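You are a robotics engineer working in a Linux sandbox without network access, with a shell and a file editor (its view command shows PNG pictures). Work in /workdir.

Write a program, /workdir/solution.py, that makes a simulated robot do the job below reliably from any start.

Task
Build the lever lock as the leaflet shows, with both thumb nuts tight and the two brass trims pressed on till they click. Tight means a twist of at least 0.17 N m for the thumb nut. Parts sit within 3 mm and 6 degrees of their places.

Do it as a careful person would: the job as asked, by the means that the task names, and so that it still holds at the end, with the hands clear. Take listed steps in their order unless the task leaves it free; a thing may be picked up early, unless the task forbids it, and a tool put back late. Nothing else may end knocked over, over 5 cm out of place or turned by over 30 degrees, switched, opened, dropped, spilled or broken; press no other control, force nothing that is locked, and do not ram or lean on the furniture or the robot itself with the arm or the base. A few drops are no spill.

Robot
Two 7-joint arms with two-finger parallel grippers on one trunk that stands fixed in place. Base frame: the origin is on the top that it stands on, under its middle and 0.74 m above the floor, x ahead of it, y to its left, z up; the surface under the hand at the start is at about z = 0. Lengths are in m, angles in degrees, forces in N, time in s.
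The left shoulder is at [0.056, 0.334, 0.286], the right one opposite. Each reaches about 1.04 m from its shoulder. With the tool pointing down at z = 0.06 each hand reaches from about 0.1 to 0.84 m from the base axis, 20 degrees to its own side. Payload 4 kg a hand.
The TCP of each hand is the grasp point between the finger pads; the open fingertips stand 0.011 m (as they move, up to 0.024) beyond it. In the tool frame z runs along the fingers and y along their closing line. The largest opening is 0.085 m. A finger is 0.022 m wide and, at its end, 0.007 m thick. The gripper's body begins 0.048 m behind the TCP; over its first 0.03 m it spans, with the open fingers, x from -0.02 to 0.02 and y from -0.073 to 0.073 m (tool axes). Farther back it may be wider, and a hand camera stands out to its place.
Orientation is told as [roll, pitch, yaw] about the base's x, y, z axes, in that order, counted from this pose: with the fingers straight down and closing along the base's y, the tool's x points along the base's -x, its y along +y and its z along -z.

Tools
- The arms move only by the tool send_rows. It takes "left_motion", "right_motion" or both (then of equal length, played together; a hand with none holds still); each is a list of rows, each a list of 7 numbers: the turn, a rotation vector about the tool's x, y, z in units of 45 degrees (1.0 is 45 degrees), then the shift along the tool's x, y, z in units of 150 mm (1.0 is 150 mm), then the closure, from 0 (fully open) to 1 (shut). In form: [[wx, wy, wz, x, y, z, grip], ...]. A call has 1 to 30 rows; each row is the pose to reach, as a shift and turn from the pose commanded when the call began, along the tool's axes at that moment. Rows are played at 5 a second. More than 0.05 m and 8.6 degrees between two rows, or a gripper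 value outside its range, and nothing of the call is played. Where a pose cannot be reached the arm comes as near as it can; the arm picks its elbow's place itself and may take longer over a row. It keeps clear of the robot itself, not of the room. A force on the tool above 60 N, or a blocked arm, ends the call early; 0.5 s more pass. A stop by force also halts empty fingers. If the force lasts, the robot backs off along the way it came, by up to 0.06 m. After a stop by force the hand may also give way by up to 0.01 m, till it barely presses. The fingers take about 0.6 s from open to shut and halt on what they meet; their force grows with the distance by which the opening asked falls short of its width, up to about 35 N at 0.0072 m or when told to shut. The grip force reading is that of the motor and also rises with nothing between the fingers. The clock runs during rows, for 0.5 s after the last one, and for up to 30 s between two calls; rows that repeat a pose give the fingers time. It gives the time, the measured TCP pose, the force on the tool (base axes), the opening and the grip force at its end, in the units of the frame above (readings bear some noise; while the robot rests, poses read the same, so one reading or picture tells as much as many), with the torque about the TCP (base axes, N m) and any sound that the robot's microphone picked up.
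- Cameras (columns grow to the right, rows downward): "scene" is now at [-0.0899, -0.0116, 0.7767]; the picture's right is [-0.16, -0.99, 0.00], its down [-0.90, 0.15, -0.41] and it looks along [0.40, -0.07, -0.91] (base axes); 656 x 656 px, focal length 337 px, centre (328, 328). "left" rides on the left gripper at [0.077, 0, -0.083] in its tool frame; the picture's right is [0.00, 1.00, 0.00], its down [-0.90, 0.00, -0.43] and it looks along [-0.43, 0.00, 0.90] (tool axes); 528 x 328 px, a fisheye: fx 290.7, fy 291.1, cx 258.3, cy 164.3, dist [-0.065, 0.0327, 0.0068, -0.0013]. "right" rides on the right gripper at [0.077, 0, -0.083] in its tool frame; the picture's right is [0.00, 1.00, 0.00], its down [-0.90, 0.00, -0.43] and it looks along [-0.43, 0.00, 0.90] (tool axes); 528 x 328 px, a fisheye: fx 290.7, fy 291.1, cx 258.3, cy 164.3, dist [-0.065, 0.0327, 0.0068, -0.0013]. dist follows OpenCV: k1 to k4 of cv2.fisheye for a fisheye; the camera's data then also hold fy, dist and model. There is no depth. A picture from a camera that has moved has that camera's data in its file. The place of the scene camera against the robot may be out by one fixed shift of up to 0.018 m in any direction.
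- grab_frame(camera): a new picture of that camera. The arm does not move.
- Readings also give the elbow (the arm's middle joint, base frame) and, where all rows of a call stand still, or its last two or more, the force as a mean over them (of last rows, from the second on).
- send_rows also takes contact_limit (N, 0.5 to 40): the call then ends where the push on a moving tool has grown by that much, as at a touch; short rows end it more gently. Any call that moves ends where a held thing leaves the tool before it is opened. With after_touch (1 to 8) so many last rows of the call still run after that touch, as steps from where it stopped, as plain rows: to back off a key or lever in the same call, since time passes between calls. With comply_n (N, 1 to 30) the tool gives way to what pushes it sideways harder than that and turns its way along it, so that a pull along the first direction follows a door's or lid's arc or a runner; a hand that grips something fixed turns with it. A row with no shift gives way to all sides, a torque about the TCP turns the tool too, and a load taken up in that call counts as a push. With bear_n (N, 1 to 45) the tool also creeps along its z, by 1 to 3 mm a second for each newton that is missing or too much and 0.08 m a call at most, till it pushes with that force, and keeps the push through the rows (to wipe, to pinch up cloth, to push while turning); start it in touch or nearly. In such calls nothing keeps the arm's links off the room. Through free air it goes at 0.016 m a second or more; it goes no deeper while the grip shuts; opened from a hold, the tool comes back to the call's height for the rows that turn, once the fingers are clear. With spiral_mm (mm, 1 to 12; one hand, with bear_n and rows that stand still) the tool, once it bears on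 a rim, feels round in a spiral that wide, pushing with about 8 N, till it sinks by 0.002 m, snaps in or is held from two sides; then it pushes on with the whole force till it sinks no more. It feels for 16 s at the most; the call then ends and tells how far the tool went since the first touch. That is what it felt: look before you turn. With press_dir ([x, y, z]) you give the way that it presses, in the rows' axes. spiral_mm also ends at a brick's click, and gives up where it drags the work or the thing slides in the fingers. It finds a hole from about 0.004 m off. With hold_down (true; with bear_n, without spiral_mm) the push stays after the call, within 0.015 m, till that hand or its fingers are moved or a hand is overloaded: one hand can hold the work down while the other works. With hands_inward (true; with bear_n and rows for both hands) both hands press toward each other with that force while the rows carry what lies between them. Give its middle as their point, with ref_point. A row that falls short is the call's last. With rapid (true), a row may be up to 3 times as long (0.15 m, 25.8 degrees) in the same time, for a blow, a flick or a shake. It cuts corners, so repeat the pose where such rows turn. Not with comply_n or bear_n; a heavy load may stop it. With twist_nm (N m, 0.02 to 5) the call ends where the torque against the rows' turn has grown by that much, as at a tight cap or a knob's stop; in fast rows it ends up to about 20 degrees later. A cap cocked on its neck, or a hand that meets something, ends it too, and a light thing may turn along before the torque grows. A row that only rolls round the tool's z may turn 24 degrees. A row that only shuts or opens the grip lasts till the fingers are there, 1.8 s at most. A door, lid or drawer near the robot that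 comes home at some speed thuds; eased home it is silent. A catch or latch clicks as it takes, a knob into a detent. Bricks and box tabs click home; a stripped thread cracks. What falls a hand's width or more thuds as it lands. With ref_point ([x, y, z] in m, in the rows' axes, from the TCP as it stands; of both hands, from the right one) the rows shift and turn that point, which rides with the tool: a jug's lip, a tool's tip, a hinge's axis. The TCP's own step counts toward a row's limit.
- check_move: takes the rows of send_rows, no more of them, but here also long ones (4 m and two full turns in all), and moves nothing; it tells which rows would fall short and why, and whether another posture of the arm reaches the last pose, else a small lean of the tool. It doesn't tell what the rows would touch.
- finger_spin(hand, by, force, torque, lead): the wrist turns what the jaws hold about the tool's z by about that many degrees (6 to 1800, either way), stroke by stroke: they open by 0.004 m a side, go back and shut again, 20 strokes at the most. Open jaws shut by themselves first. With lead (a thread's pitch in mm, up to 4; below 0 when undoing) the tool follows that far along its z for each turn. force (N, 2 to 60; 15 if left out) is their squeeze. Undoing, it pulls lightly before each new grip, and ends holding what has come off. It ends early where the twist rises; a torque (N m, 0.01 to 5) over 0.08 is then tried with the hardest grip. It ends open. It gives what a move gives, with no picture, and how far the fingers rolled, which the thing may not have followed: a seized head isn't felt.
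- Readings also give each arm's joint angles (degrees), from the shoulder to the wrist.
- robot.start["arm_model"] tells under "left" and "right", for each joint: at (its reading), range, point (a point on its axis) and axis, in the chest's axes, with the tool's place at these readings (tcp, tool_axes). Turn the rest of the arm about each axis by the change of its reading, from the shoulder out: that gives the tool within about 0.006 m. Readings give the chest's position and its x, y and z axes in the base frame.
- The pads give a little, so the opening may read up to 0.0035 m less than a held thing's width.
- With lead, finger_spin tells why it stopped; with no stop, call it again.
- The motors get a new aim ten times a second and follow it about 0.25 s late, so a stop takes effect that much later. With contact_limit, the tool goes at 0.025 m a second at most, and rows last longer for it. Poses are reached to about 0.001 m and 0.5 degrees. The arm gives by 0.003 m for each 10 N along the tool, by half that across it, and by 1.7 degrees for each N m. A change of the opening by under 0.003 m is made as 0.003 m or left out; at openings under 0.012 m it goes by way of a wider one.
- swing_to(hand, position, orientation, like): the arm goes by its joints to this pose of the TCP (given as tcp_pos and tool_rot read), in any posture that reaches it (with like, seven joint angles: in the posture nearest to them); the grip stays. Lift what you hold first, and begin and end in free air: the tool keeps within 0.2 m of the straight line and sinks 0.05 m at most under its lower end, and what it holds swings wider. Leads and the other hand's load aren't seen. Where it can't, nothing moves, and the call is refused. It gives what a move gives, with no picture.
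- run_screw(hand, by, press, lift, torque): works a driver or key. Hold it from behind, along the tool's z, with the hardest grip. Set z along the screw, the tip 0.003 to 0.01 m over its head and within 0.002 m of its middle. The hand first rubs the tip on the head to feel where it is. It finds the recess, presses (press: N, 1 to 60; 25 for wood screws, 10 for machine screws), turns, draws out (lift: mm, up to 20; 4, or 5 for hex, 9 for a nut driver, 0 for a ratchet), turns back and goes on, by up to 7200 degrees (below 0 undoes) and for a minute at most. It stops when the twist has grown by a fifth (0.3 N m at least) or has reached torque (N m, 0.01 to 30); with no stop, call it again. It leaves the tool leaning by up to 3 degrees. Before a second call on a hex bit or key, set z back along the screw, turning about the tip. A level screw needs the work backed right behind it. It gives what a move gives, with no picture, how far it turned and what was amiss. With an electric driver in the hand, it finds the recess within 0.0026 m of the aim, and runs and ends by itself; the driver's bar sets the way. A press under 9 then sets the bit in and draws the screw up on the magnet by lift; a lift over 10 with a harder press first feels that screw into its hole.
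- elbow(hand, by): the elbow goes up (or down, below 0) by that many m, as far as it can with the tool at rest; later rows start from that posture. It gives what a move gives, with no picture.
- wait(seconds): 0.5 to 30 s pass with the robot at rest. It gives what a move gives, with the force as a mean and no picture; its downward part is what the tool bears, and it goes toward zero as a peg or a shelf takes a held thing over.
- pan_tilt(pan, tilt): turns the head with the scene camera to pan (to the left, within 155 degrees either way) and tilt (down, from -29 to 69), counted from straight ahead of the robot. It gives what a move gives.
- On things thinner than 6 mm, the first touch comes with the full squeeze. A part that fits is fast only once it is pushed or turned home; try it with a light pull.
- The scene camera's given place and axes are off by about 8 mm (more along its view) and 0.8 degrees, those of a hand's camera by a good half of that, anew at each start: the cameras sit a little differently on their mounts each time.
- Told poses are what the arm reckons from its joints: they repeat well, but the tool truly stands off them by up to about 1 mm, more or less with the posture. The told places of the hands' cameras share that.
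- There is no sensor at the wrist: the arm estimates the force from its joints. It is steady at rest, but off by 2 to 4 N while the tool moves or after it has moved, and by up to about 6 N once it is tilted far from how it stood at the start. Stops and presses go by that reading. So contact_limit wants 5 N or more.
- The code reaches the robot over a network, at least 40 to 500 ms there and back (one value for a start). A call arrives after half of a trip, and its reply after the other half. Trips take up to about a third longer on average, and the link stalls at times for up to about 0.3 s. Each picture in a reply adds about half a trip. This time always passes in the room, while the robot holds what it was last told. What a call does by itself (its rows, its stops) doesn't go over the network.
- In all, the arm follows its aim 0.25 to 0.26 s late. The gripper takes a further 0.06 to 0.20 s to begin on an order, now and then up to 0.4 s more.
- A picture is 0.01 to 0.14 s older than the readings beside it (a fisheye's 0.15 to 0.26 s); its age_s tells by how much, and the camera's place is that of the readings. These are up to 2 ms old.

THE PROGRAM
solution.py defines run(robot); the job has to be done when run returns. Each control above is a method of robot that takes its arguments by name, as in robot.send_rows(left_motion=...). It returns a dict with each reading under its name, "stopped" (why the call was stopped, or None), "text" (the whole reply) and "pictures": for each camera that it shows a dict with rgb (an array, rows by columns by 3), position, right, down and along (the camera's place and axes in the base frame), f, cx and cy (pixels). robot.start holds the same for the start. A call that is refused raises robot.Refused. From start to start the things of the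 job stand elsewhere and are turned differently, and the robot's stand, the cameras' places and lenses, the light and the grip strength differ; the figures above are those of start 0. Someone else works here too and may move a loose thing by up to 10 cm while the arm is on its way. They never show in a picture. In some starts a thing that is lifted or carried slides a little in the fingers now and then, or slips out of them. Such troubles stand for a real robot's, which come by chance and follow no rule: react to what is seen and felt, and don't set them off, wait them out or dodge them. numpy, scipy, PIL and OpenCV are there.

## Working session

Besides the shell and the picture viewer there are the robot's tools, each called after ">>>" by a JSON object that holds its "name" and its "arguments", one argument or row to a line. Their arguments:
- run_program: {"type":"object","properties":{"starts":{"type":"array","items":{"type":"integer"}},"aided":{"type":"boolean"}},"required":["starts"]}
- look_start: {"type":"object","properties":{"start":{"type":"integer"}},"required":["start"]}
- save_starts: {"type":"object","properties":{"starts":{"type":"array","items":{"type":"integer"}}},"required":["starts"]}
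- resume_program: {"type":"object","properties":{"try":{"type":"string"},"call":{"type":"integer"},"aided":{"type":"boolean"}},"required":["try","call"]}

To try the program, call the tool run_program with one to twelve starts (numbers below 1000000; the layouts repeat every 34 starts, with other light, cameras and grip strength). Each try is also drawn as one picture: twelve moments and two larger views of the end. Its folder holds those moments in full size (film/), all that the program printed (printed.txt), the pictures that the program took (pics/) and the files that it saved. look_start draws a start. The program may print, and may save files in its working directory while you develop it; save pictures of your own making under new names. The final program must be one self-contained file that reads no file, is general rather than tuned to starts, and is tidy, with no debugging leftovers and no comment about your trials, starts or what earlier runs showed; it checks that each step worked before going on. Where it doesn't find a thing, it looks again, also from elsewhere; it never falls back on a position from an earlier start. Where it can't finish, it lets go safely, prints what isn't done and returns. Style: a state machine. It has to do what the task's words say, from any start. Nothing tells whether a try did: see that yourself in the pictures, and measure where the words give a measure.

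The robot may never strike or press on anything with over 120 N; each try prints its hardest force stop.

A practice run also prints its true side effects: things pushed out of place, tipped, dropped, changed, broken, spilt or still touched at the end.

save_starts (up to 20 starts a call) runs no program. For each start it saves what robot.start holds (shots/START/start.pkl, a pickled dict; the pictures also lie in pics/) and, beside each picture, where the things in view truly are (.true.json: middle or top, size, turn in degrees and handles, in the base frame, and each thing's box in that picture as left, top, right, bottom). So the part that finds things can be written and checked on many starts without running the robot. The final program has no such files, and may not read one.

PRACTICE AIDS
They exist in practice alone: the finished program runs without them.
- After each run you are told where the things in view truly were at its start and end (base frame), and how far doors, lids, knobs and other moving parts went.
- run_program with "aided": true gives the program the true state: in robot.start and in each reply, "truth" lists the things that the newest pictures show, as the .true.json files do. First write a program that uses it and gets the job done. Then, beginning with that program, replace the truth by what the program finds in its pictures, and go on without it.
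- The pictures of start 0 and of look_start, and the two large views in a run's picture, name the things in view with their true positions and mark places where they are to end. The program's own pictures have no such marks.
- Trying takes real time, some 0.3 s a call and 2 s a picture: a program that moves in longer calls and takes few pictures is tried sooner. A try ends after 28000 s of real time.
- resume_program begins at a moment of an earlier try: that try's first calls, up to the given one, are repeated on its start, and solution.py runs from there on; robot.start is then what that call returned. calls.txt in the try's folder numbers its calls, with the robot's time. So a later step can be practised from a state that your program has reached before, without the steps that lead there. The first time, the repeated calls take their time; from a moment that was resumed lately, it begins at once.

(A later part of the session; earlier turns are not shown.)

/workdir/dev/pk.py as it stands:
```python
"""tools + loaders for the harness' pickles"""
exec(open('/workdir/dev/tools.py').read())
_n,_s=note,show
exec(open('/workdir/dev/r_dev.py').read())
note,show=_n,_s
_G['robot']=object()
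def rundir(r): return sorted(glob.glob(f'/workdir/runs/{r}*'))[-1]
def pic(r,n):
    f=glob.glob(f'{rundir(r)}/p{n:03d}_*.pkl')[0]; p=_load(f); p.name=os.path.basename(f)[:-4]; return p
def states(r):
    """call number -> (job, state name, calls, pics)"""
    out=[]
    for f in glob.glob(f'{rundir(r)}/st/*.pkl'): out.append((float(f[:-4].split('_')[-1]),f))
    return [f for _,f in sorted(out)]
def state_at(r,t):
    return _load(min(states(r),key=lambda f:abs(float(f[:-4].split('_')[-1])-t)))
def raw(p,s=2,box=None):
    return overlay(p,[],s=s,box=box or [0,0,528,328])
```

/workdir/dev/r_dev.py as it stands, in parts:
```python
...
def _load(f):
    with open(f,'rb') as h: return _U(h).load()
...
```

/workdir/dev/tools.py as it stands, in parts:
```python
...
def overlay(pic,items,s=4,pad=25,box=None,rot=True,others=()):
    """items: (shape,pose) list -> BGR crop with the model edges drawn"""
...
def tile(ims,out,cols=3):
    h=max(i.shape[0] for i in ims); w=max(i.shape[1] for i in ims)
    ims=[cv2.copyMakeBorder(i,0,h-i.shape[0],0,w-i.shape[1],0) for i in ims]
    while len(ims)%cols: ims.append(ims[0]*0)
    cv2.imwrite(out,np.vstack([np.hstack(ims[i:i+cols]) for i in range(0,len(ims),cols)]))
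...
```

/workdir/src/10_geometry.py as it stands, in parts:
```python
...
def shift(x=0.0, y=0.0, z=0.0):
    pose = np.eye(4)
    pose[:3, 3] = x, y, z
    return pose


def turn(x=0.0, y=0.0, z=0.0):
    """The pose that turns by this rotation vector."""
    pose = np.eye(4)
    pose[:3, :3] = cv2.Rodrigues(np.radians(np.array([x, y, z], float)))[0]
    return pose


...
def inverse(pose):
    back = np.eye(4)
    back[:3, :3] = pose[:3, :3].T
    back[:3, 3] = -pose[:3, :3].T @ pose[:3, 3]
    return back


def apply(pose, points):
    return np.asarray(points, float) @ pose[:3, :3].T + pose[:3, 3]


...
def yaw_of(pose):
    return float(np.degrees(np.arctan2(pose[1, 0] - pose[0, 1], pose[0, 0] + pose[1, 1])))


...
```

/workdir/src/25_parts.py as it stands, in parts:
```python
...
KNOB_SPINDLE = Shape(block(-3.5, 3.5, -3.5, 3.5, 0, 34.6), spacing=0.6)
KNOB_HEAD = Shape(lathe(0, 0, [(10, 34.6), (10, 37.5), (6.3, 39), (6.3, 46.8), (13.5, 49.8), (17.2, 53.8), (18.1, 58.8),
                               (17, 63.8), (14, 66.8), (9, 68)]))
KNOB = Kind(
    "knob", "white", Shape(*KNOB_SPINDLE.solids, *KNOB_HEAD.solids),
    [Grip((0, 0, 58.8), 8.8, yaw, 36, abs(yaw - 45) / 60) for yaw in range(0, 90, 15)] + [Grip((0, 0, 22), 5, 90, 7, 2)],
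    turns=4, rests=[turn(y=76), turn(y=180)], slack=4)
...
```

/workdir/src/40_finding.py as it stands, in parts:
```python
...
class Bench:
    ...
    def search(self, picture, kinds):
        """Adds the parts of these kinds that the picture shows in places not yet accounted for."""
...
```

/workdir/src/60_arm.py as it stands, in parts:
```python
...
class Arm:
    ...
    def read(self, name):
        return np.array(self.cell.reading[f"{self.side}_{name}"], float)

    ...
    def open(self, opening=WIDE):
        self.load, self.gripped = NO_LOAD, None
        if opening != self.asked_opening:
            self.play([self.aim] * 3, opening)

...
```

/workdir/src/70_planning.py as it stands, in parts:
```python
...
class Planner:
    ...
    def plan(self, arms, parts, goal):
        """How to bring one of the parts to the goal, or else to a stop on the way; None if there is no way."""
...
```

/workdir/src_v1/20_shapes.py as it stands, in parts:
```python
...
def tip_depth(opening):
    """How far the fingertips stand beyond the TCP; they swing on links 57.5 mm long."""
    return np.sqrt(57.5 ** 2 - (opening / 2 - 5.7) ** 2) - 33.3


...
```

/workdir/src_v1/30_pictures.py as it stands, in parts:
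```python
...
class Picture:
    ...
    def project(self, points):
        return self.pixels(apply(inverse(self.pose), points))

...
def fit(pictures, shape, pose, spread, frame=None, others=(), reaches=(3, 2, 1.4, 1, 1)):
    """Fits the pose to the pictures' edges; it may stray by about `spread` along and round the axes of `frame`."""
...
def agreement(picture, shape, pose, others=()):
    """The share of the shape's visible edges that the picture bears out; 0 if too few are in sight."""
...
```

View /workdir/runs/024_start130/film.png

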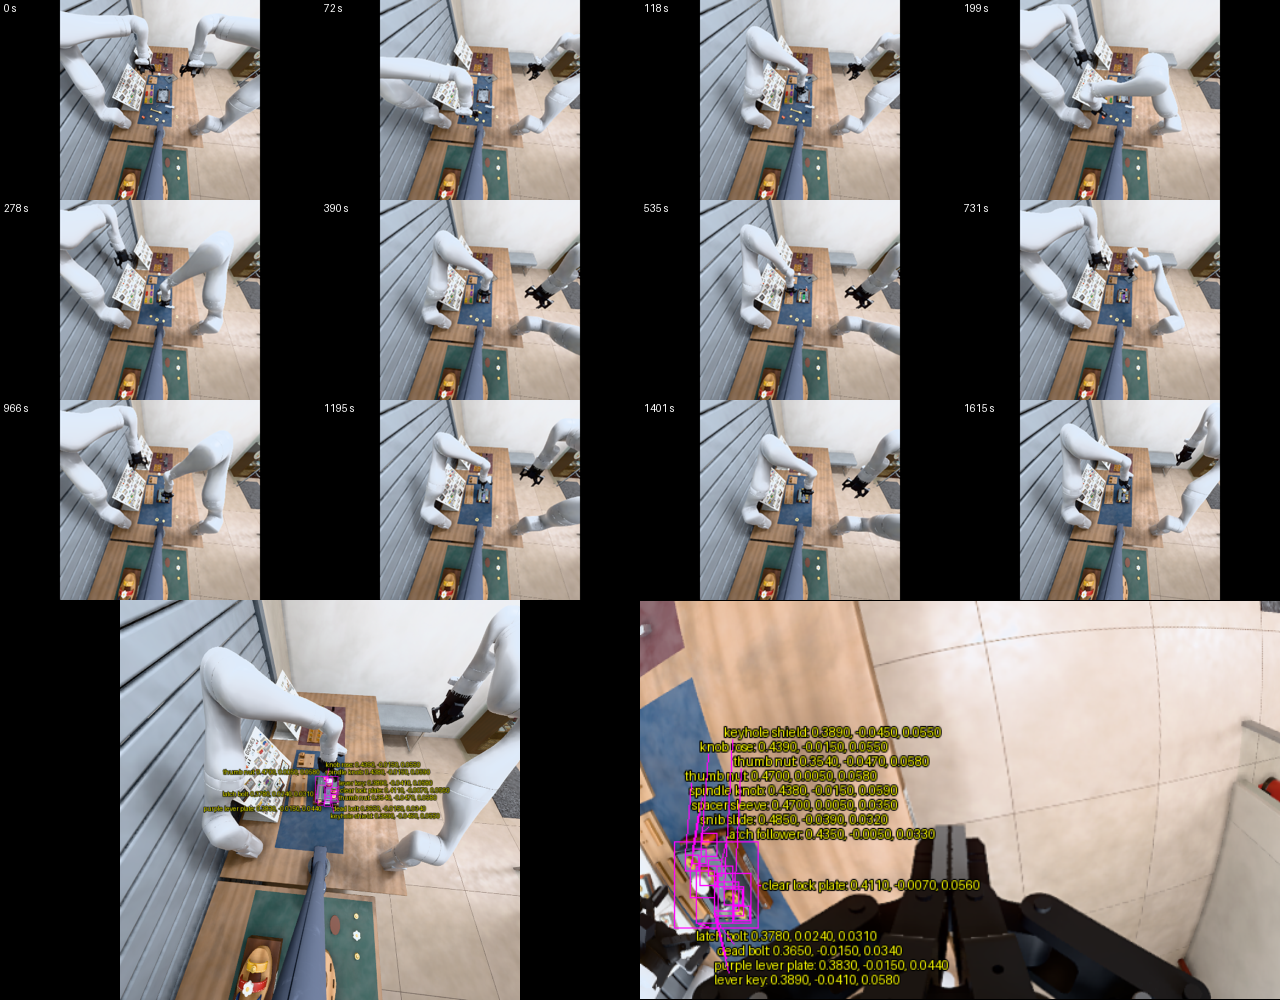

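```bash
cd /workdir && cat > l.sh <<'E'
#!/bin/bash
# l.sh RUN_START [from pattern] [n lines] : condensed log
d=$(ls -d /workdir/runs/${1%_*}*_start${1#*_} | tail -1)
grep -v -e '>>' -e '~stroke' -e ' cpu ' $d/log.txt | awk '/ scan /{n++; if(n>3) next} !/ scan /{n=0} {print}' | grep -m1 -A${3:-400} -e "${2:-.}" | cut -c1-${W:-170}
E
./l.sh 024_104 "plan oval" 32; echo; ./l.sh 024_108 "plan follower" 14;  ./l.sh 024_108 "plan key " 0; ./l.sh 024_108 "plan key [lr]" 24; for s in 106 115 130; do ./l.sh 024_$s "plan key [lr]" 22; done; grep -h -e tight -e press runs/024_*/log.txt | grep -v '>>' | cut -c1-150
```

```text
605 1502s plan oval trim left 14.38 True 36.00 36.00 3.01 6.27
609 1512s close look 0.77 [-1.02 0.35 0.00] [0.00 -0.00 2.00]
612 1519s down [-0.37 0.29 -0.04] 44 43.60
613 1521s closed 34.00 34 [0.30 -0.30 2.30]
622 1532s held [1.06 0.82 0.78 0.78]
622 1532s align 0.41 [-0.05 -0.47 0.31] held 1.06 [-0.39 -0.11 0.42] [-0.05 -0.31 0.45]
625 1538s insert [0.68 0.00 1.70] [1.80 -0.60 3.20]
631 1546s inspect 0.49 0.82 0.77 [1.75 0.03 0.36] [-0.12 -0.20 -0.35]
639 1564s !! send_rows None ['heard: snap']
639 1564s press ['snap'] [1.70 0.90 25.10] [0.89 -0.32 -0.04] 20.00
641 1567s plan round trim left 5.14 True 15.00 15.00 1.26 1.78
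644 1574s close look 0.82 [0.26 -0.37 0.00] [0.00 0.00 8.79]
647 1580s down [-0.29 -0.25 -0.31] 43 42.80
648 1582s closed 34.40 33 [0.20 0.80 2.60]
664 1602s held [1.09 0.83 0.83 0.74]
664 1602s align 0.40 [0.01 -0.51 0.28] held 1.09 [0.08 -0.21 -0.09] [-0.39 -0.05 0.91]
667 1609s insert [0.20 0.18 1.83] [1.40 0.20 1.60]
673 1616s inspect 0.43 0.82 0.86 [0.32 -0.47 0.77] [-0.40 0.03 -0.08]
685 1639s press [] [0.20 1.50 52.60] [0.26 -0.11 -0.84] 20.00
687 1642s TROUBLE press it did not click
688 1644s plan round trim right 2.07 True 0.00 0.00 1.04 1.04
692 1652s close look 0.00 [1.04 1.12 0.00] [0.00 -0.00 -0.34]
695 1656s scan 60 58 ['round trim']
697 1660s scan 636 184 ['round trim']
700 1668s scan 452 190 ['round trim']
847 2032s TROUBLE seek too many tries to search the bench

104 228s plan follower right 2.73 True 0.00 0.00 1.92 0.31
108 241s REFUSED swing_to swing_to was refused: it found no way there; nothing moved {'hand': 'right', 'position': [0.125, 0.233, 0.14], 'orientation': [0.0, 0.0, 15.193]
109 241s TROUBLE approach swing_to was refused: it found no way there; nothing moved
110 242s plan follower right 2.73 True 0.00 0.00 1.92 0.31
110 242s REFUSED swing_to swing_to was refused: it found no way there; nothing moved {'hand': 'right', 'position': [0.125, 0.233, 0.14], 'orientation': [0.0, 0.0, 15.193]
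111 242s TROUBLE approach swing_to was refused: it found no way there; nothing moved
113 250s plan follower left 8.28 True 28.00 28.00 3.07 4.12
116 263s close look 0.87 [-1.89 -2.83 0.00] [-0.00 -0.00 -1.37]
119 269s down [0.01 -0.08 -0.50] 31.80 31.20
120 271s closed 20.90 21.80 [0.50 -0.40 0.30]
138 291s held [0.83 0.56 0.50 0.59]
138 291s align 0.61 [0.63 -1.21 -0.18] held 0.83 [-0.43 0.17 -0.27] [-0.01 0.83 -0.88]
141 298s insert [0.15 0.01 0.20] [1.10 -0.50 5.00]
147 305s inspect 0.64 0.50 0.66 [0.24 -0.03 -0.26] [-0.17 0.07 3.15]
147 305s plan dead bolt right 4.34 True 0.00 0.00 1.45 0.09
357 624s plan key barrel right 1.70 True 0.00 0.00 0.18 0.93
623 1328s plan key right 0.13 True 0.00 0.00 0.01 0.13
626 1332s close look 0.71 [-0.05 -0.03 0.00] [0.00 -0.00 1.78]
629 1339s down [0.26 -0.10 -0.01] 14.80 14.80
630 1341s closed 4.80 4.80 [1.00 -1.00 2.60]
642 1354s held [0.93 0.89 0.79 0.95]
642 1354s align 0.48 [0.17 0.22 0.21] held 0.95 [-0.66 -0.21 8.87] [0.25 -8.62 2.14]
642 1354s slid None
642 1354s TROUBLE set_down there is no place to set it down
601 1395s plan key left 0.29 True 0.00 0.00 0.19 0.10
604 1401s close look 0.76 [-0.16 0.26 0.00] [-0.00 0.00 1.23]
607 1408s down [-0.17 -0.29 -0.11] 14.80 14.70
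608 1409s closed 4.80 4.80 [-0.70 1.10 -0.80]
620 1423s held [0.91 0.67 0.54 0.66]
620 1423s align 0.56 [-0.06 0.74 0.09] held 0.91 [0.23 0.05 0.07] [0.07 -0.81 -0.99]
623 1434s insert [0.40 0.16 -0.58] [-0.60 0.40 2.20]
629 1441s inspect 0.56 0.59 0.89 [-0.73 -0.09 0.17] [0.06 0.31 1.63]
629 1441s plan knob left 0.02 True 0.00 0.00 0.01 0.01
632 1447s close look 0.80 [-0.83 -0.69 0.00] [0.00 -0.00 -1.49]
635 1454s down [-0.28 0.15 -0.37] 46 46.50
636 1456s closed 35.20 36 [-1.10 -0.30 1.30]
651 1472s held [0.90 0.52 0.65 0.56]
651 1472s align 0.60 [-0.54 0.97 0.24] held 0.90 [0.35 -0.06 -1.14] [0.11 -0.34 -6.28]
651 1472s slid 0.05
654 1482s insert [0.76 -0.23 0.46] [-2.40 2.10 5.10]
660 1490s inspect 0.57 0.78 0.83 [0.10 0.16 -0.56] [-0.06 -0.05 0.33]
669 1525s plan key right 0.68 True 0.00 0.00 0.09 0.60
672 1530s close look 0.79 [-0.06 -0.18 0.00] [-0.00 0.00 -0.95]
675 1537s down [-0.08 0.22 -0.01] 14.80 15.20
676 1539s closed 4.80 4.80 [0.60 1.10 0.30]
689 1556s held [0.94 0.29 0.28 0.64]
689 1556s align 0.48 [-0.14 -0.33 0.38] held 0.94 [0.11 -0.02 -0.03] [0.15 -0.33 -0.41]
692 1567s insert [-0.29 0.01 -1.09] [-0.70 -1.90 1.10]
698 1574s inspect 0.48 0.60 0.81 [0.24 1.10 -0.01] [-0.11 -0.28 -0.17]
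698 1574s plan knob left 0.11 True 0.00 0.00 0.06 0.05
704 1587s close look 0.75 [-0.93 0.09 -0.00] [-0.00 0.00 -2.70]
707 1594s down [-0.12 0.18 -0.17] 46 45.50
708 1596s closed 35.20 36 [-0.40 0.10 0.10]
722 1612s held [0.67 0.44 0.41 0.31]
722 1612s align 0.51 [-0.87 -0.88 -0.13] held 0.67 [0.73 -0.12 -1.15] [0.28 -0.19 6.73]
722 1612s slid 0.09
725 1622s insert [0.21 0.34 0.51] [-1.60 0.40 4.80]
731 1630s inspect 0.49 0.80 0.71 [-0.26 -0.12 -0.10] [-0.15 0.07 -0.15]
636 1511s plan key left 0.29 True 0.00 0.00 0.19 0.10
639 1516s close look 0.76 [-0.79 -0.71 -0.00] [0.00 -0.00 0.88]
642 1524s down [0.27 -0.33 -0.60] 14.80 14.40
643 1526s closed 4.80 4.80 [1.00 0.60 1.20]
657 1546s held [0.88 0.65 0.60 0.55]
657 1546s align 0.54 [-0.10 -0.04 0.10] held 0.88 [-0.17 -0.02 -0.06] [0.20 -0.09 -0.78]
660 1557s insert [0.42 -0.35 -0.37] [-0.80 0.80 5.50]
666 1565s inspect 0.54 0.44 0.65 [-0.10 -0.06 -0.00] [0.08 0.26 -0.55]
666 1565s plan knob left 1.12 True 5.00 5.00 0.69 0.42
669 1572s close look 0.92 [0.19 0.13 -0.00] [-0.00 0.00 0.15]
672 1579s down [-0.33 -0.24 0.16] 46 46.30
673 1581s closed 35.50 36 [-0.10 1.20 0.80]
684 1595s held [0.89 0.65 0.55 0.52]
684 1595s align 0.61 [-0.76 0.32 -0.35] held 0.89 [0.70 0.03 -0.96] [0.14 -0.27 2.61]
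687 1606s insert [0.26 -0.34 0.52] [-0.60 2.70 5.10]
693 1614s inspect 0.58 0.82 0.83 [-0.41 -0.03 -0.93] [-0.09 -0.15 0.48]
543 1250s tight -0.49
599 1494s tight 0.55
639 1564s press ['snap'] [1.70 0.90 25.10] [0.89 -0.32 -0.04] 20.00
685 1639s press [] [0.20 1.50 52.60] [0.26 -0.11 -0.84] 20.00
687 1642s TROUBLE press it did not click
451 1008s tight -1.21
504 1233s tight 1.22
555 1321s press ['snap'] [-5.30 -4.20 23.90] [-0.03 0.23 0.28] 0.00
599 1392s press ['snap'] [-6.70 7.00 27.80] [0.11 -0.52 0.18] 0.00
470 951s tight 0.57
530 1184s tight 0.57
578 1259s press ['snap'] [-2.10 7.50 29.30] [0.02 0.07 0.28] 0.00
621 1326s press ['snap'] [-1.70 -4.10 22.60] [0.21 0.59 0.28] 0.00
523 1103s tight 0.25
585 1351s tight 0.02
630 1437s press ['snap'] [0.90 -7.00 22.90] [-0.06 0.06 -0.02] 0.00
667 1522s press ['snap'] [-2.90 2.30 21.30] [0.39 -0.13 0.58] 0.00
451 988s tight 1.25
522 1308s tight -1.84
590 1433s press ['snap'] [-5.10 5.20 21.70] [-0.17 -0.30 0.48] 0.00
634 1508s press ['snap'] [-7.40 -6.90 32.80] [0.23 -0.56 0.08] 0.00
```

```bash
cd /workdir && python - <<'E'
import json,numpy as np
np.set_printoptions(precision=2,suppress=True)
for run,a,b in (('024_start104',631,640),('024_start104',674,686),('024_start106',590,599)):
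    for l in open(f'runs/{run}/aims.txt'):
        c,side,st,aim,tool,q,f=json.loads(l)
        if a<=c<=b: print(c,side,st,np.array(aim)[2,3].round(2),np.array(tool)[:3,3],np.array(f))
    print()
E
ls runs/024_start104/*.jpg | tail -4; ls runs/024_start108/*.jpg | tail -1; ls runs/024_start1{06,15,30}/*align.jpg | sort | awk -F/ '{l[$2]=$0} END{for(k in l) print l[k]}'
```

```text
632 left False 140.0 [205.3 367.1 139.7] [ 0.1  1.3 -0.3]
634 left False 97.14 [202.9 360.4  97.1] [-0.1 -1.1  2.2]
635 left True 81.14 [203.7 360.   86.6] [ 1.3 -0.2  3.9]
636 left True 81.14 [203.8 359.9  86.6] [-0.3 -0.2  2.9]
637 left False 83.6 [203.9 360.   86.3] [-0.1 -0.8 10.7]
638 left False 80.6 [203.9 360.2  86.1] [ 0.1 -2.  17.8]
639 left False 77.6 [204.3 359.8  85.1] [ 1.7  0.9 25.1]
640 left False 97.14 [203.  360.2  97.2] [ 0.2  0.5 -0.1]

674 left False 140.0 [232.8 311.8 140.1] [ 0.7 -0.9  0. ]
676 left False 97.14 [233.  311.2  96.7] [ 1.3 -0.4  1.6]
677 left True 81.14 [233.  311.8  85.5] [1.4 0.4 0.8]
678 left True 81.14 [233.2 311.7  85.5] [1.2 0.2 0.5]
679 left False 82.5 [233.1 311.7  85.4] [0.7 0.1 9.5]
680 left False 79.5 [233.1 311.7  85.2] [ 0.3  0.1 18.6]
681 left False 76.5 [233.1 311.7  85.1] [ 0.   0.1 28. ]
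682 left False 73.5 [233.2 311.7  85.1] [-0.2  0.  34.2]
683 left False 70.5 [233.2 311.6  84.5] [-0.4  0.  43.4]
684 left False 69.0 [233.2 311.4  84.3] [ 0.2  1.5 49.7]
685 left False 82.8 [233.2 311.4  84.3] [ 0.2  1.5 52.6]
686 left False 97.14 [232.8 311.7  85. ] [ 2.4  0.8 10.9]

590 left False 140.0 [436.8 -14.9 140.2] [-1.2  1.1 -4.5]
592 left False 94.82 [437.7 -15.9  95. ] [-0.3 -1.3 -1.6]
593 left True 78.82 [438.1 -16.4  84.3] [-1.1  0.8  1.4]
594 left True 78.82 [438.2 -16.5  84.3] [-1.2  0.6  1.2]
595 left False 81.3 [438.3 -16.6  84.3] [-2.5  1.7  6.6]
596 left False 78.3 [438.3 -16.6  84.2] [-3.8  3.1 12.1]
597 left False 75.3 [438.3 -16.6  84.1] [-5.2  4.5 17.6]
598 left False 72.3 [438.3 -16.6  84.1] [-6.8  5.8 23. ]
599 left False 69.3 [438.2 -16.7  83. ] [-6.7  7.  27.8]

runs/024_start104/o074_align.jpg
runs/024_start104/o075_inspect.jpg
runs/024_start104/o077_align.jpg
runs/024_start104/o078_inspect.jpg
runs/024_start108/o068_align.jpg
runs/024_start130/o070_align.jpg
runs/024_start115/o069_align.jpg
runs/024_start106/o064_align.jpg
```

```bash
cd /workdir && cat > /tmp/k.py <<'E'
exec(open('/workdir/dev/pk.py').read())
def last(r,name,k=-1): 
    f=sorted(glob.glob(f'{rundir(r)}/p*_{name}.pkl'))[k]; p=_load(f); p.name=r[-3:]+' '+os.path.basename(f)[:-4]; return p
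ims=[raw(last('024_start104','inspect'),3,[158,110,358,310]),raw(last('024_start108','align'),5,[198,190,318,310])]
for s in (106,115,130): ims.append(raw(last(f'024_start{s}','align'),5,[198,190,318,310]))
for s in (106,115,130): ims.append(raw(last(f'024_start{s}','approach'),5,[198,140,318,260]))
tile(ims,'v/m.png',4)
E
OMP_NUM_THREADS=1 python /tmp/k.py
```

```text
(no output)
```

View /workdir/v/m.png

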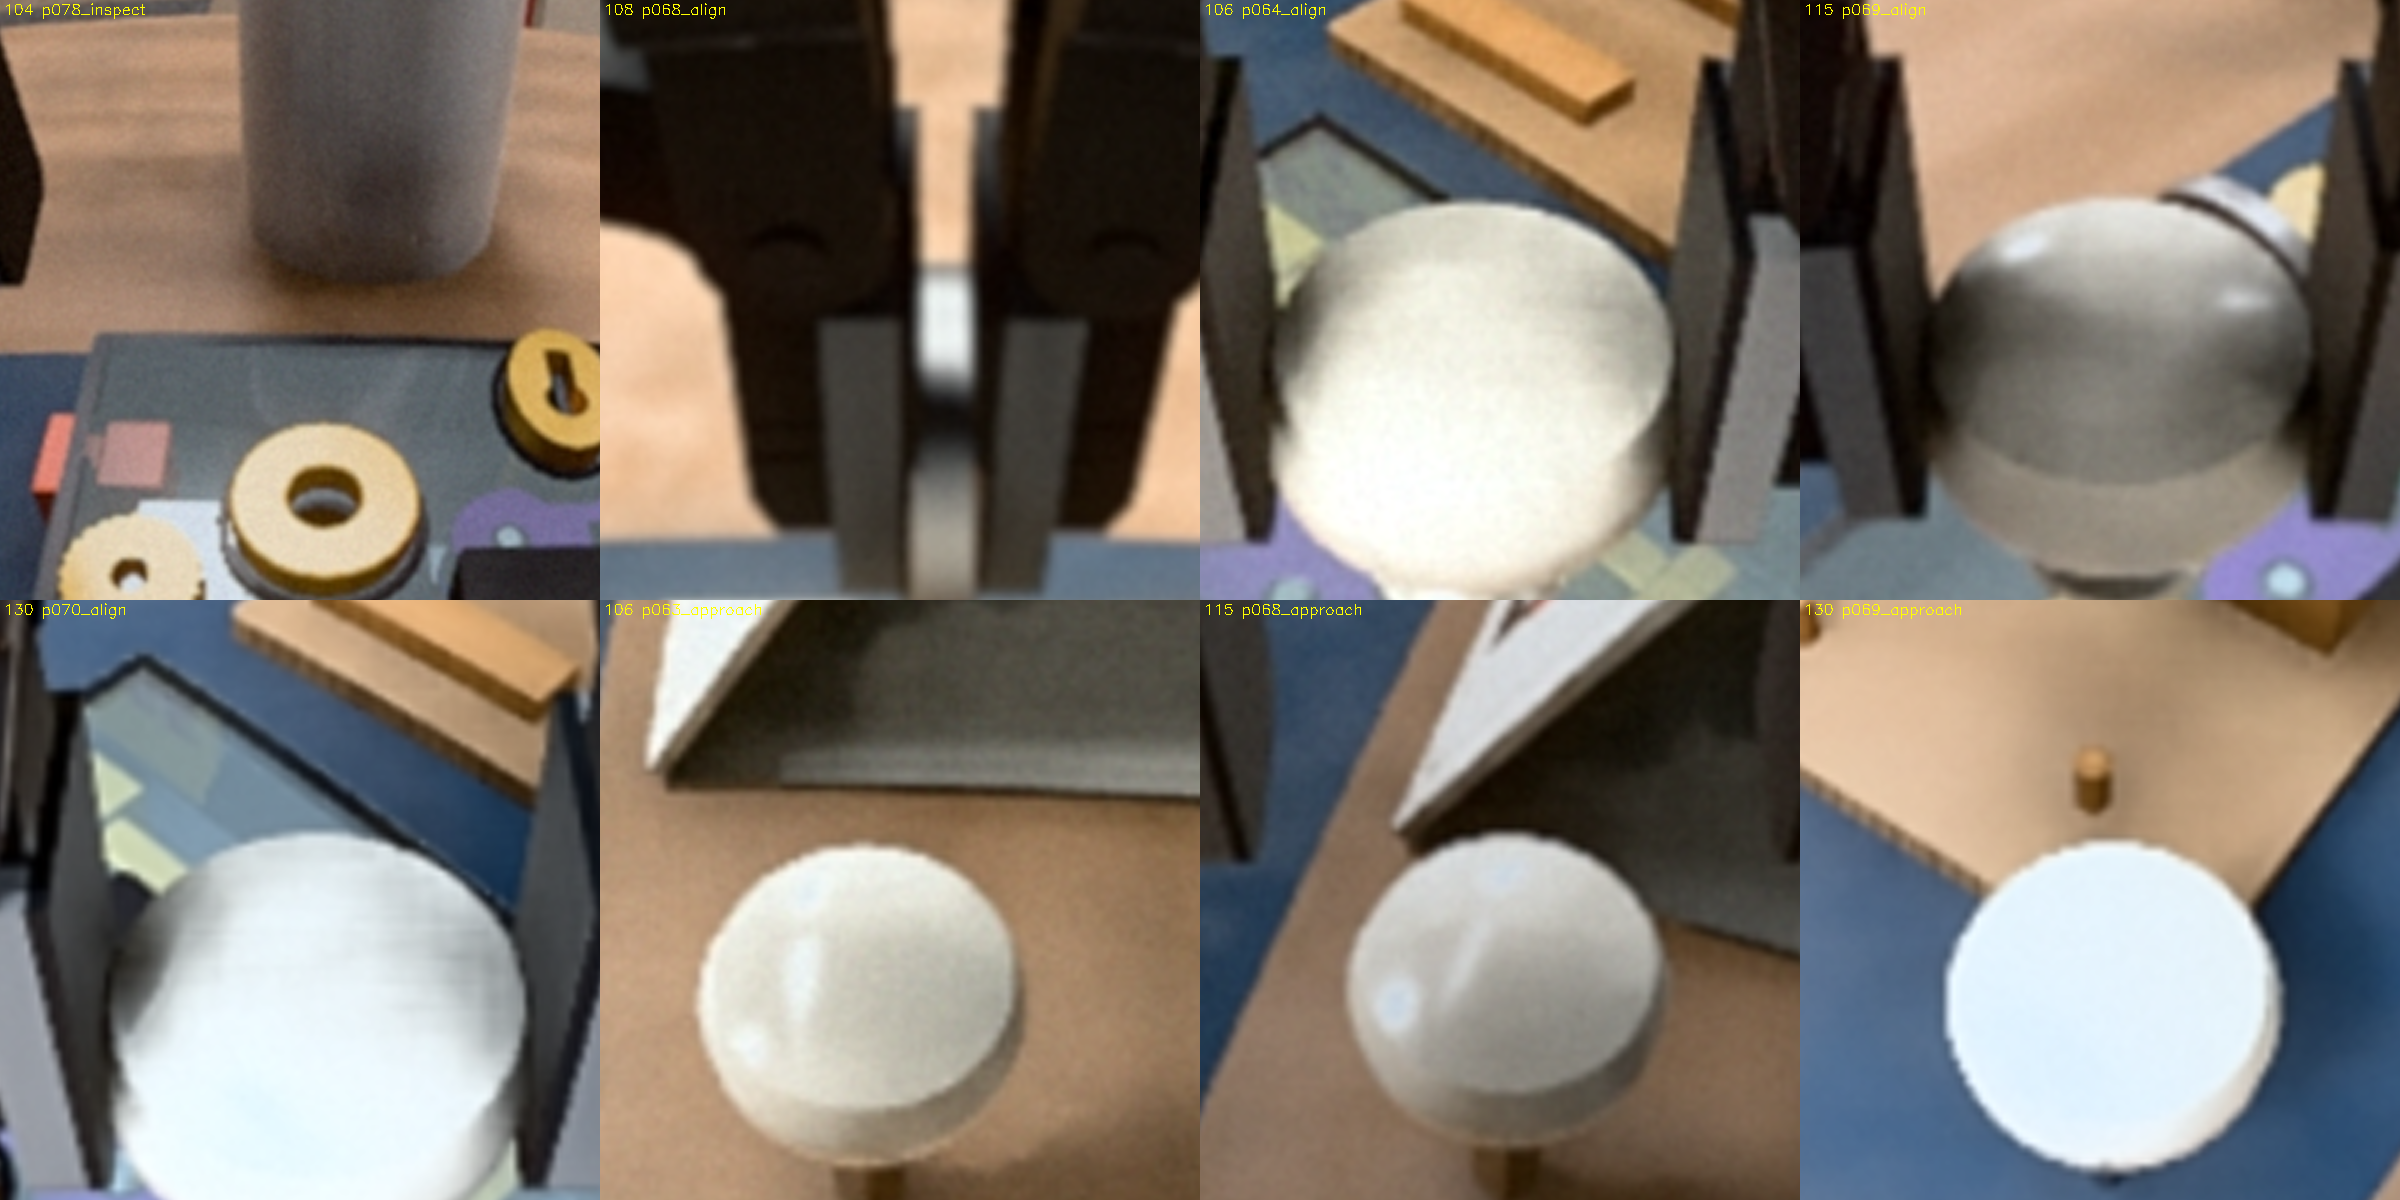

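```bash
cd /workdir && cat > /tmp/k.py <<'E'
exec(open('/workdir/dev/pk.py').read())
def last(r,name,k=-1): 
    f=sorted(glob.glob(f'{rundir(r)}/p*_{name}.pkl'))[k]; p=_load(f); p.name=r[-3:]+' '+os.path.basename(f)[:-4]; return p
ims=[]
for s in (106,115,130): ims.append(raw(last(f'024_start{s}','align'),6,[218,130,298,210]))
ims.append(raw(last('024_start108','align'),5,[210,125,306,221]))
for s in (106,115,130): ims.append(raw(last(f'024_start{s}','approach'),6,[218,90,298,170]))
ims.append(raw(last('024_start130','align',-2),5,[210,125,306,221]))
tile(ims,'v/m.png',4)
E
OMP_NUM_THREADS=1 python /tmp/k.py
```

```text
(no output)
```

View /workdir/v/m.png

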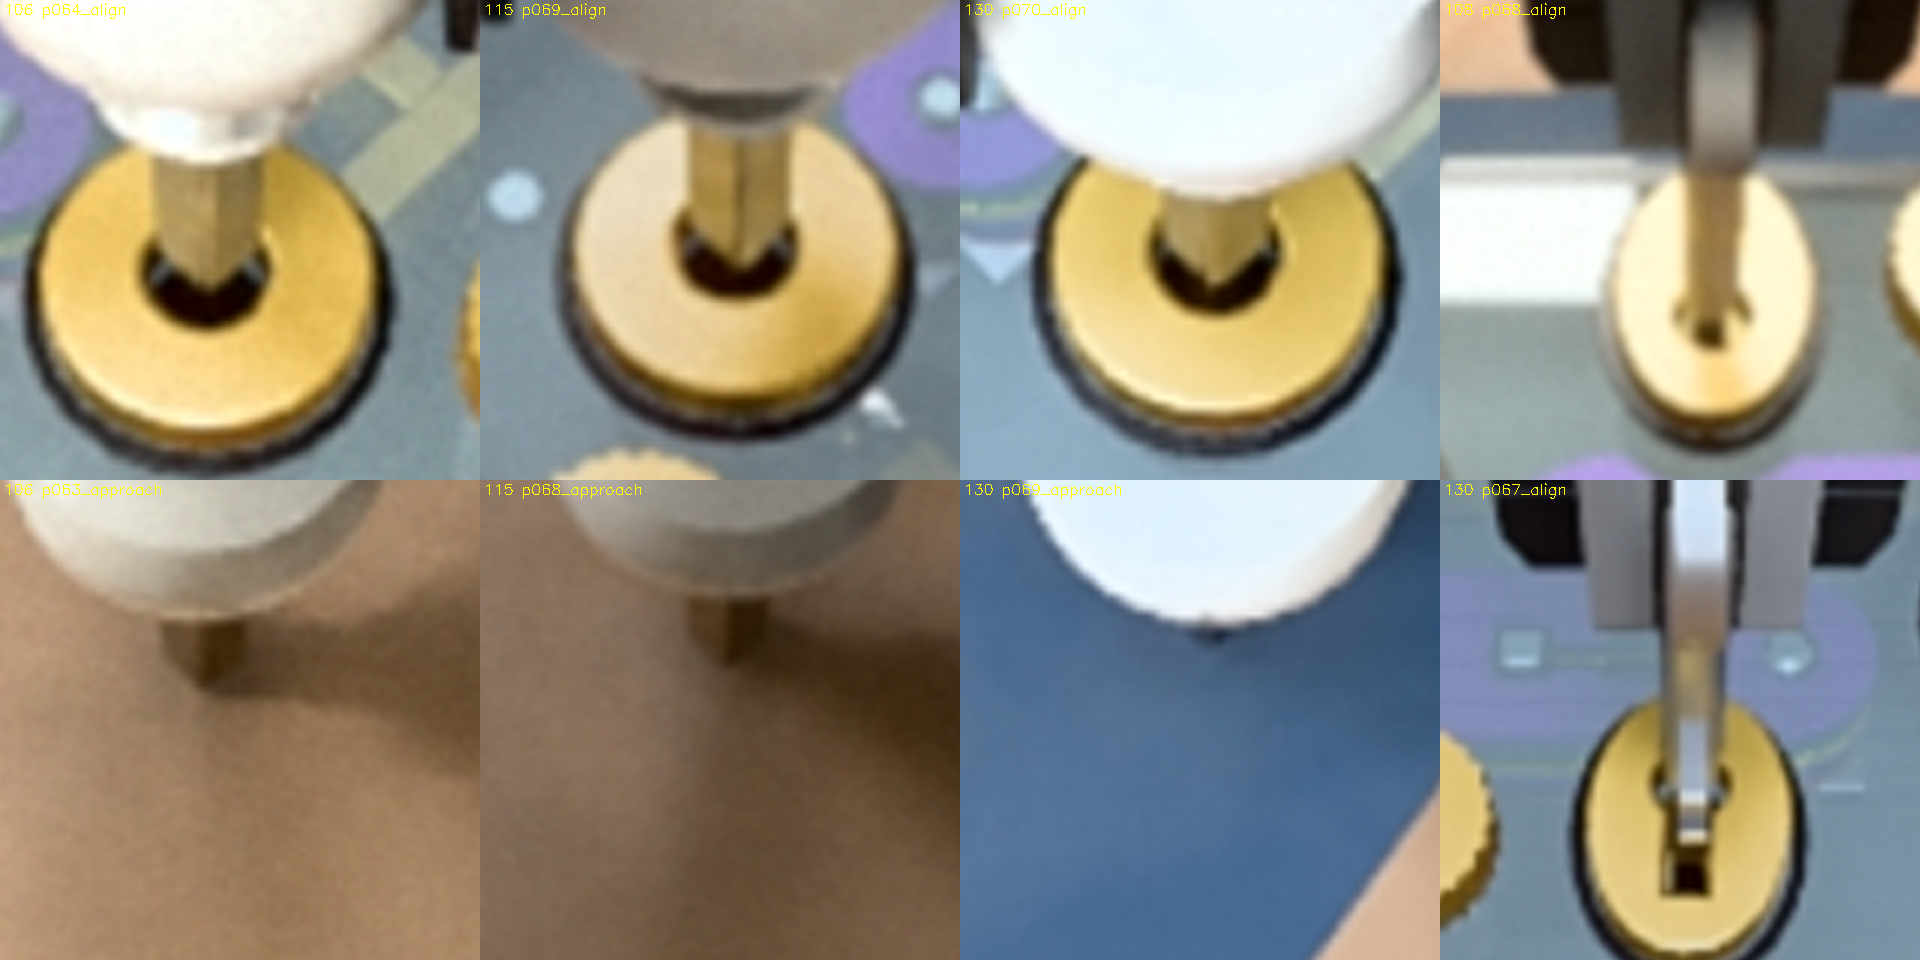

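```bash
cd /workdir && cat > dev/stats.py <<'E'
import re,sys,glob,numpy as np
np.set_printoptions(precision=1,suppress=True,linewidth=200)
n=0
for f in sorted(sum([glob.glob(f'/workdir/runs/{r}*/log.txt') for r in sys.argv[1:]],[])):
    name=''
    for l in open(f):
        m=re.search(r' plan (.*?) (left|right) ',l)
        if m: name=m.group(1)
        v=[np.array(a.split(),float) for a in re.findall(r'\[([-\d. ]+)\]',l)]
        if ' align ' in l and '>>' not in l:
            n+=1
            if np.abs(v[1]).max()>1.5 or np.abs(v[2]).max()>3: print(f.split('/')[-2],name,l.strip()[:130])
        if ' inspect ' in l and '>>' not in l and v:
            w=list(map(float,l.split()[3:6]))
            if np.abs(v[0]).max()>1.3 or np.abs(v[1]).max()>3 or w[1]<0.4 or w[2]<0.45: print(f.split('/')[-2],name,l.strip()[:130])
print(n,'aligns')
E
python dev/stats.py 024
cat > /tmp/k.py <<'E'
exec(open('/workdir/dev/pk.py').read())
for s,true in ((106,0),(115,-1.3),(130,2.6)):
    r=f'024_start{s}'
    sts=[_load(f) for f in states(r)[-8:]]
    job,name,calls,n=[x for x in sts if x[1]=='align'][-1]
    p=pic(r,n+1); pose=p.tool@job.plan.held
    grip=p.tool@shift(z=tip_depth(p.opening)-5)
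    T=fit([p],KNOB.shape,pose,[1,.4,.7,.5,1,0],grip)
    out=[]
    for y in range(-30,31,10):
        head=[(KNOB_HEAD,T)]
        U=fit([p],KNOB_SPINDLE,T@turn(z=y),[1,1,1,0,0,8],T,head,reaches=(2,2,1.4,1,1,1))
        d=inverse(pose)@U; out.append('%.1f(%.2f)'%(-yaw_of(d),agreement(p,KNOB_SPINDLE,U,head)))
    print(s,true,*out,(inverse(T)@U)[:3,3])
E
OMP_NUM_THREADS=1 python /tmp/k.py
```

```text
024_start104 sleeve 400 824s inspect 0.56 0.75 0.44 [0.11 0.62 0.29] [-0.04 -0.43 -0.40]
024_start104 oval trim 631 1546s inspect 0.49 0.82 0.77 [1.75 0.03 0.36] [-0.12 -0.20 -0.35]
024_start106 sleeve 338 644s inspect 0.65 0.70 0.40 [-0.09 -0.39 0.28] [-0.46 -0.00 -0.15]
024_start106 knob 651 1472s align 0.60 [-0.54 0.97 0.24] held 0.90 [0.35 -0.06 -1.14] [0.11 -0.34 -6.28]
024_start108 snib 104 228s inspect 0.58 0.60 0.43 [0.33 0.08 -0.22] [-0.02 -0.16 0.07]
024_start108 follower 147 305s inspect 0.64 0.50 0.66 [0.24 -0.03 -0.26] [-0.17 0.07 3.15]
024_start108 key 642 1354s align 0.48 [0.17 0.22 0.21] held 0.95 [-0.66 -0.21 8.87] [0.25 -8.62 2.14]
024_start115 knob 722 1612s align 0.51 [-0.87 -0.88 -0.13] held 0.67 [0.73 -0.12 -1.15] [0.28 -0.19 6.73]
98 aligns
106 0 27.9(0.47) 16.3(0.47) 1.1(0.68) -5.7(0.74) -5.9(0.75) -6.9(0.72) -17.9(0.51) [-0.4  -0.06  0.01]
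115 -1.3 11.7(0.69) 7.1(0.81) 6.9(0.81) 6.8(0.81) -6.3(0.82) -6.6(0.82) -17.2(0.59) [-0.26 -0.29  0.06]
130 2.6 33.3(0.37) 9.2(0.63) 8.4(0.63) 0.6(0.64) -4.3(0.63) -9.3(0.59) -31.8(0.37) [0.35 0.06 0.02]
```

```bash
cd /workdir && cat > /tmp/k.py <<'E'
exec(open('/workdir/dev/pk.py').read())
ims=[]
for f in sorted(glob.glob('runs/023_start28/view_knob_*.pkl')):
    p,T,name=_load(f); c=p.project(apply(T,[0,0,25])); h=np.array((35,45))
    ims.append(overlay(p,[],s=8,box=[*np.round(c-h).astype(int),*(np.round(c-h).astype(int)+2*h)],rot=False))
for f in sorted(glob.glob('runs/023_start*/drop*.pkl')):
    d=_load(f)
    if d['kind'] is KNOB and d['true']:
        for p in d['pics'][1:2]:
            c=p.project(np.array(d['true']['centre'])*1000); h=np.array((70,90))
            ims.append(overlay(p,[],s=4,box=[*np.round(c-h).astype(int),*(np.round(c-h).astype(int)+2*h)],rot=False))
tile(ims,'v/m.png',4)
E
OMP_NUM_THREADS=1 python /tmp/k.py
```

```text
(no output)
```

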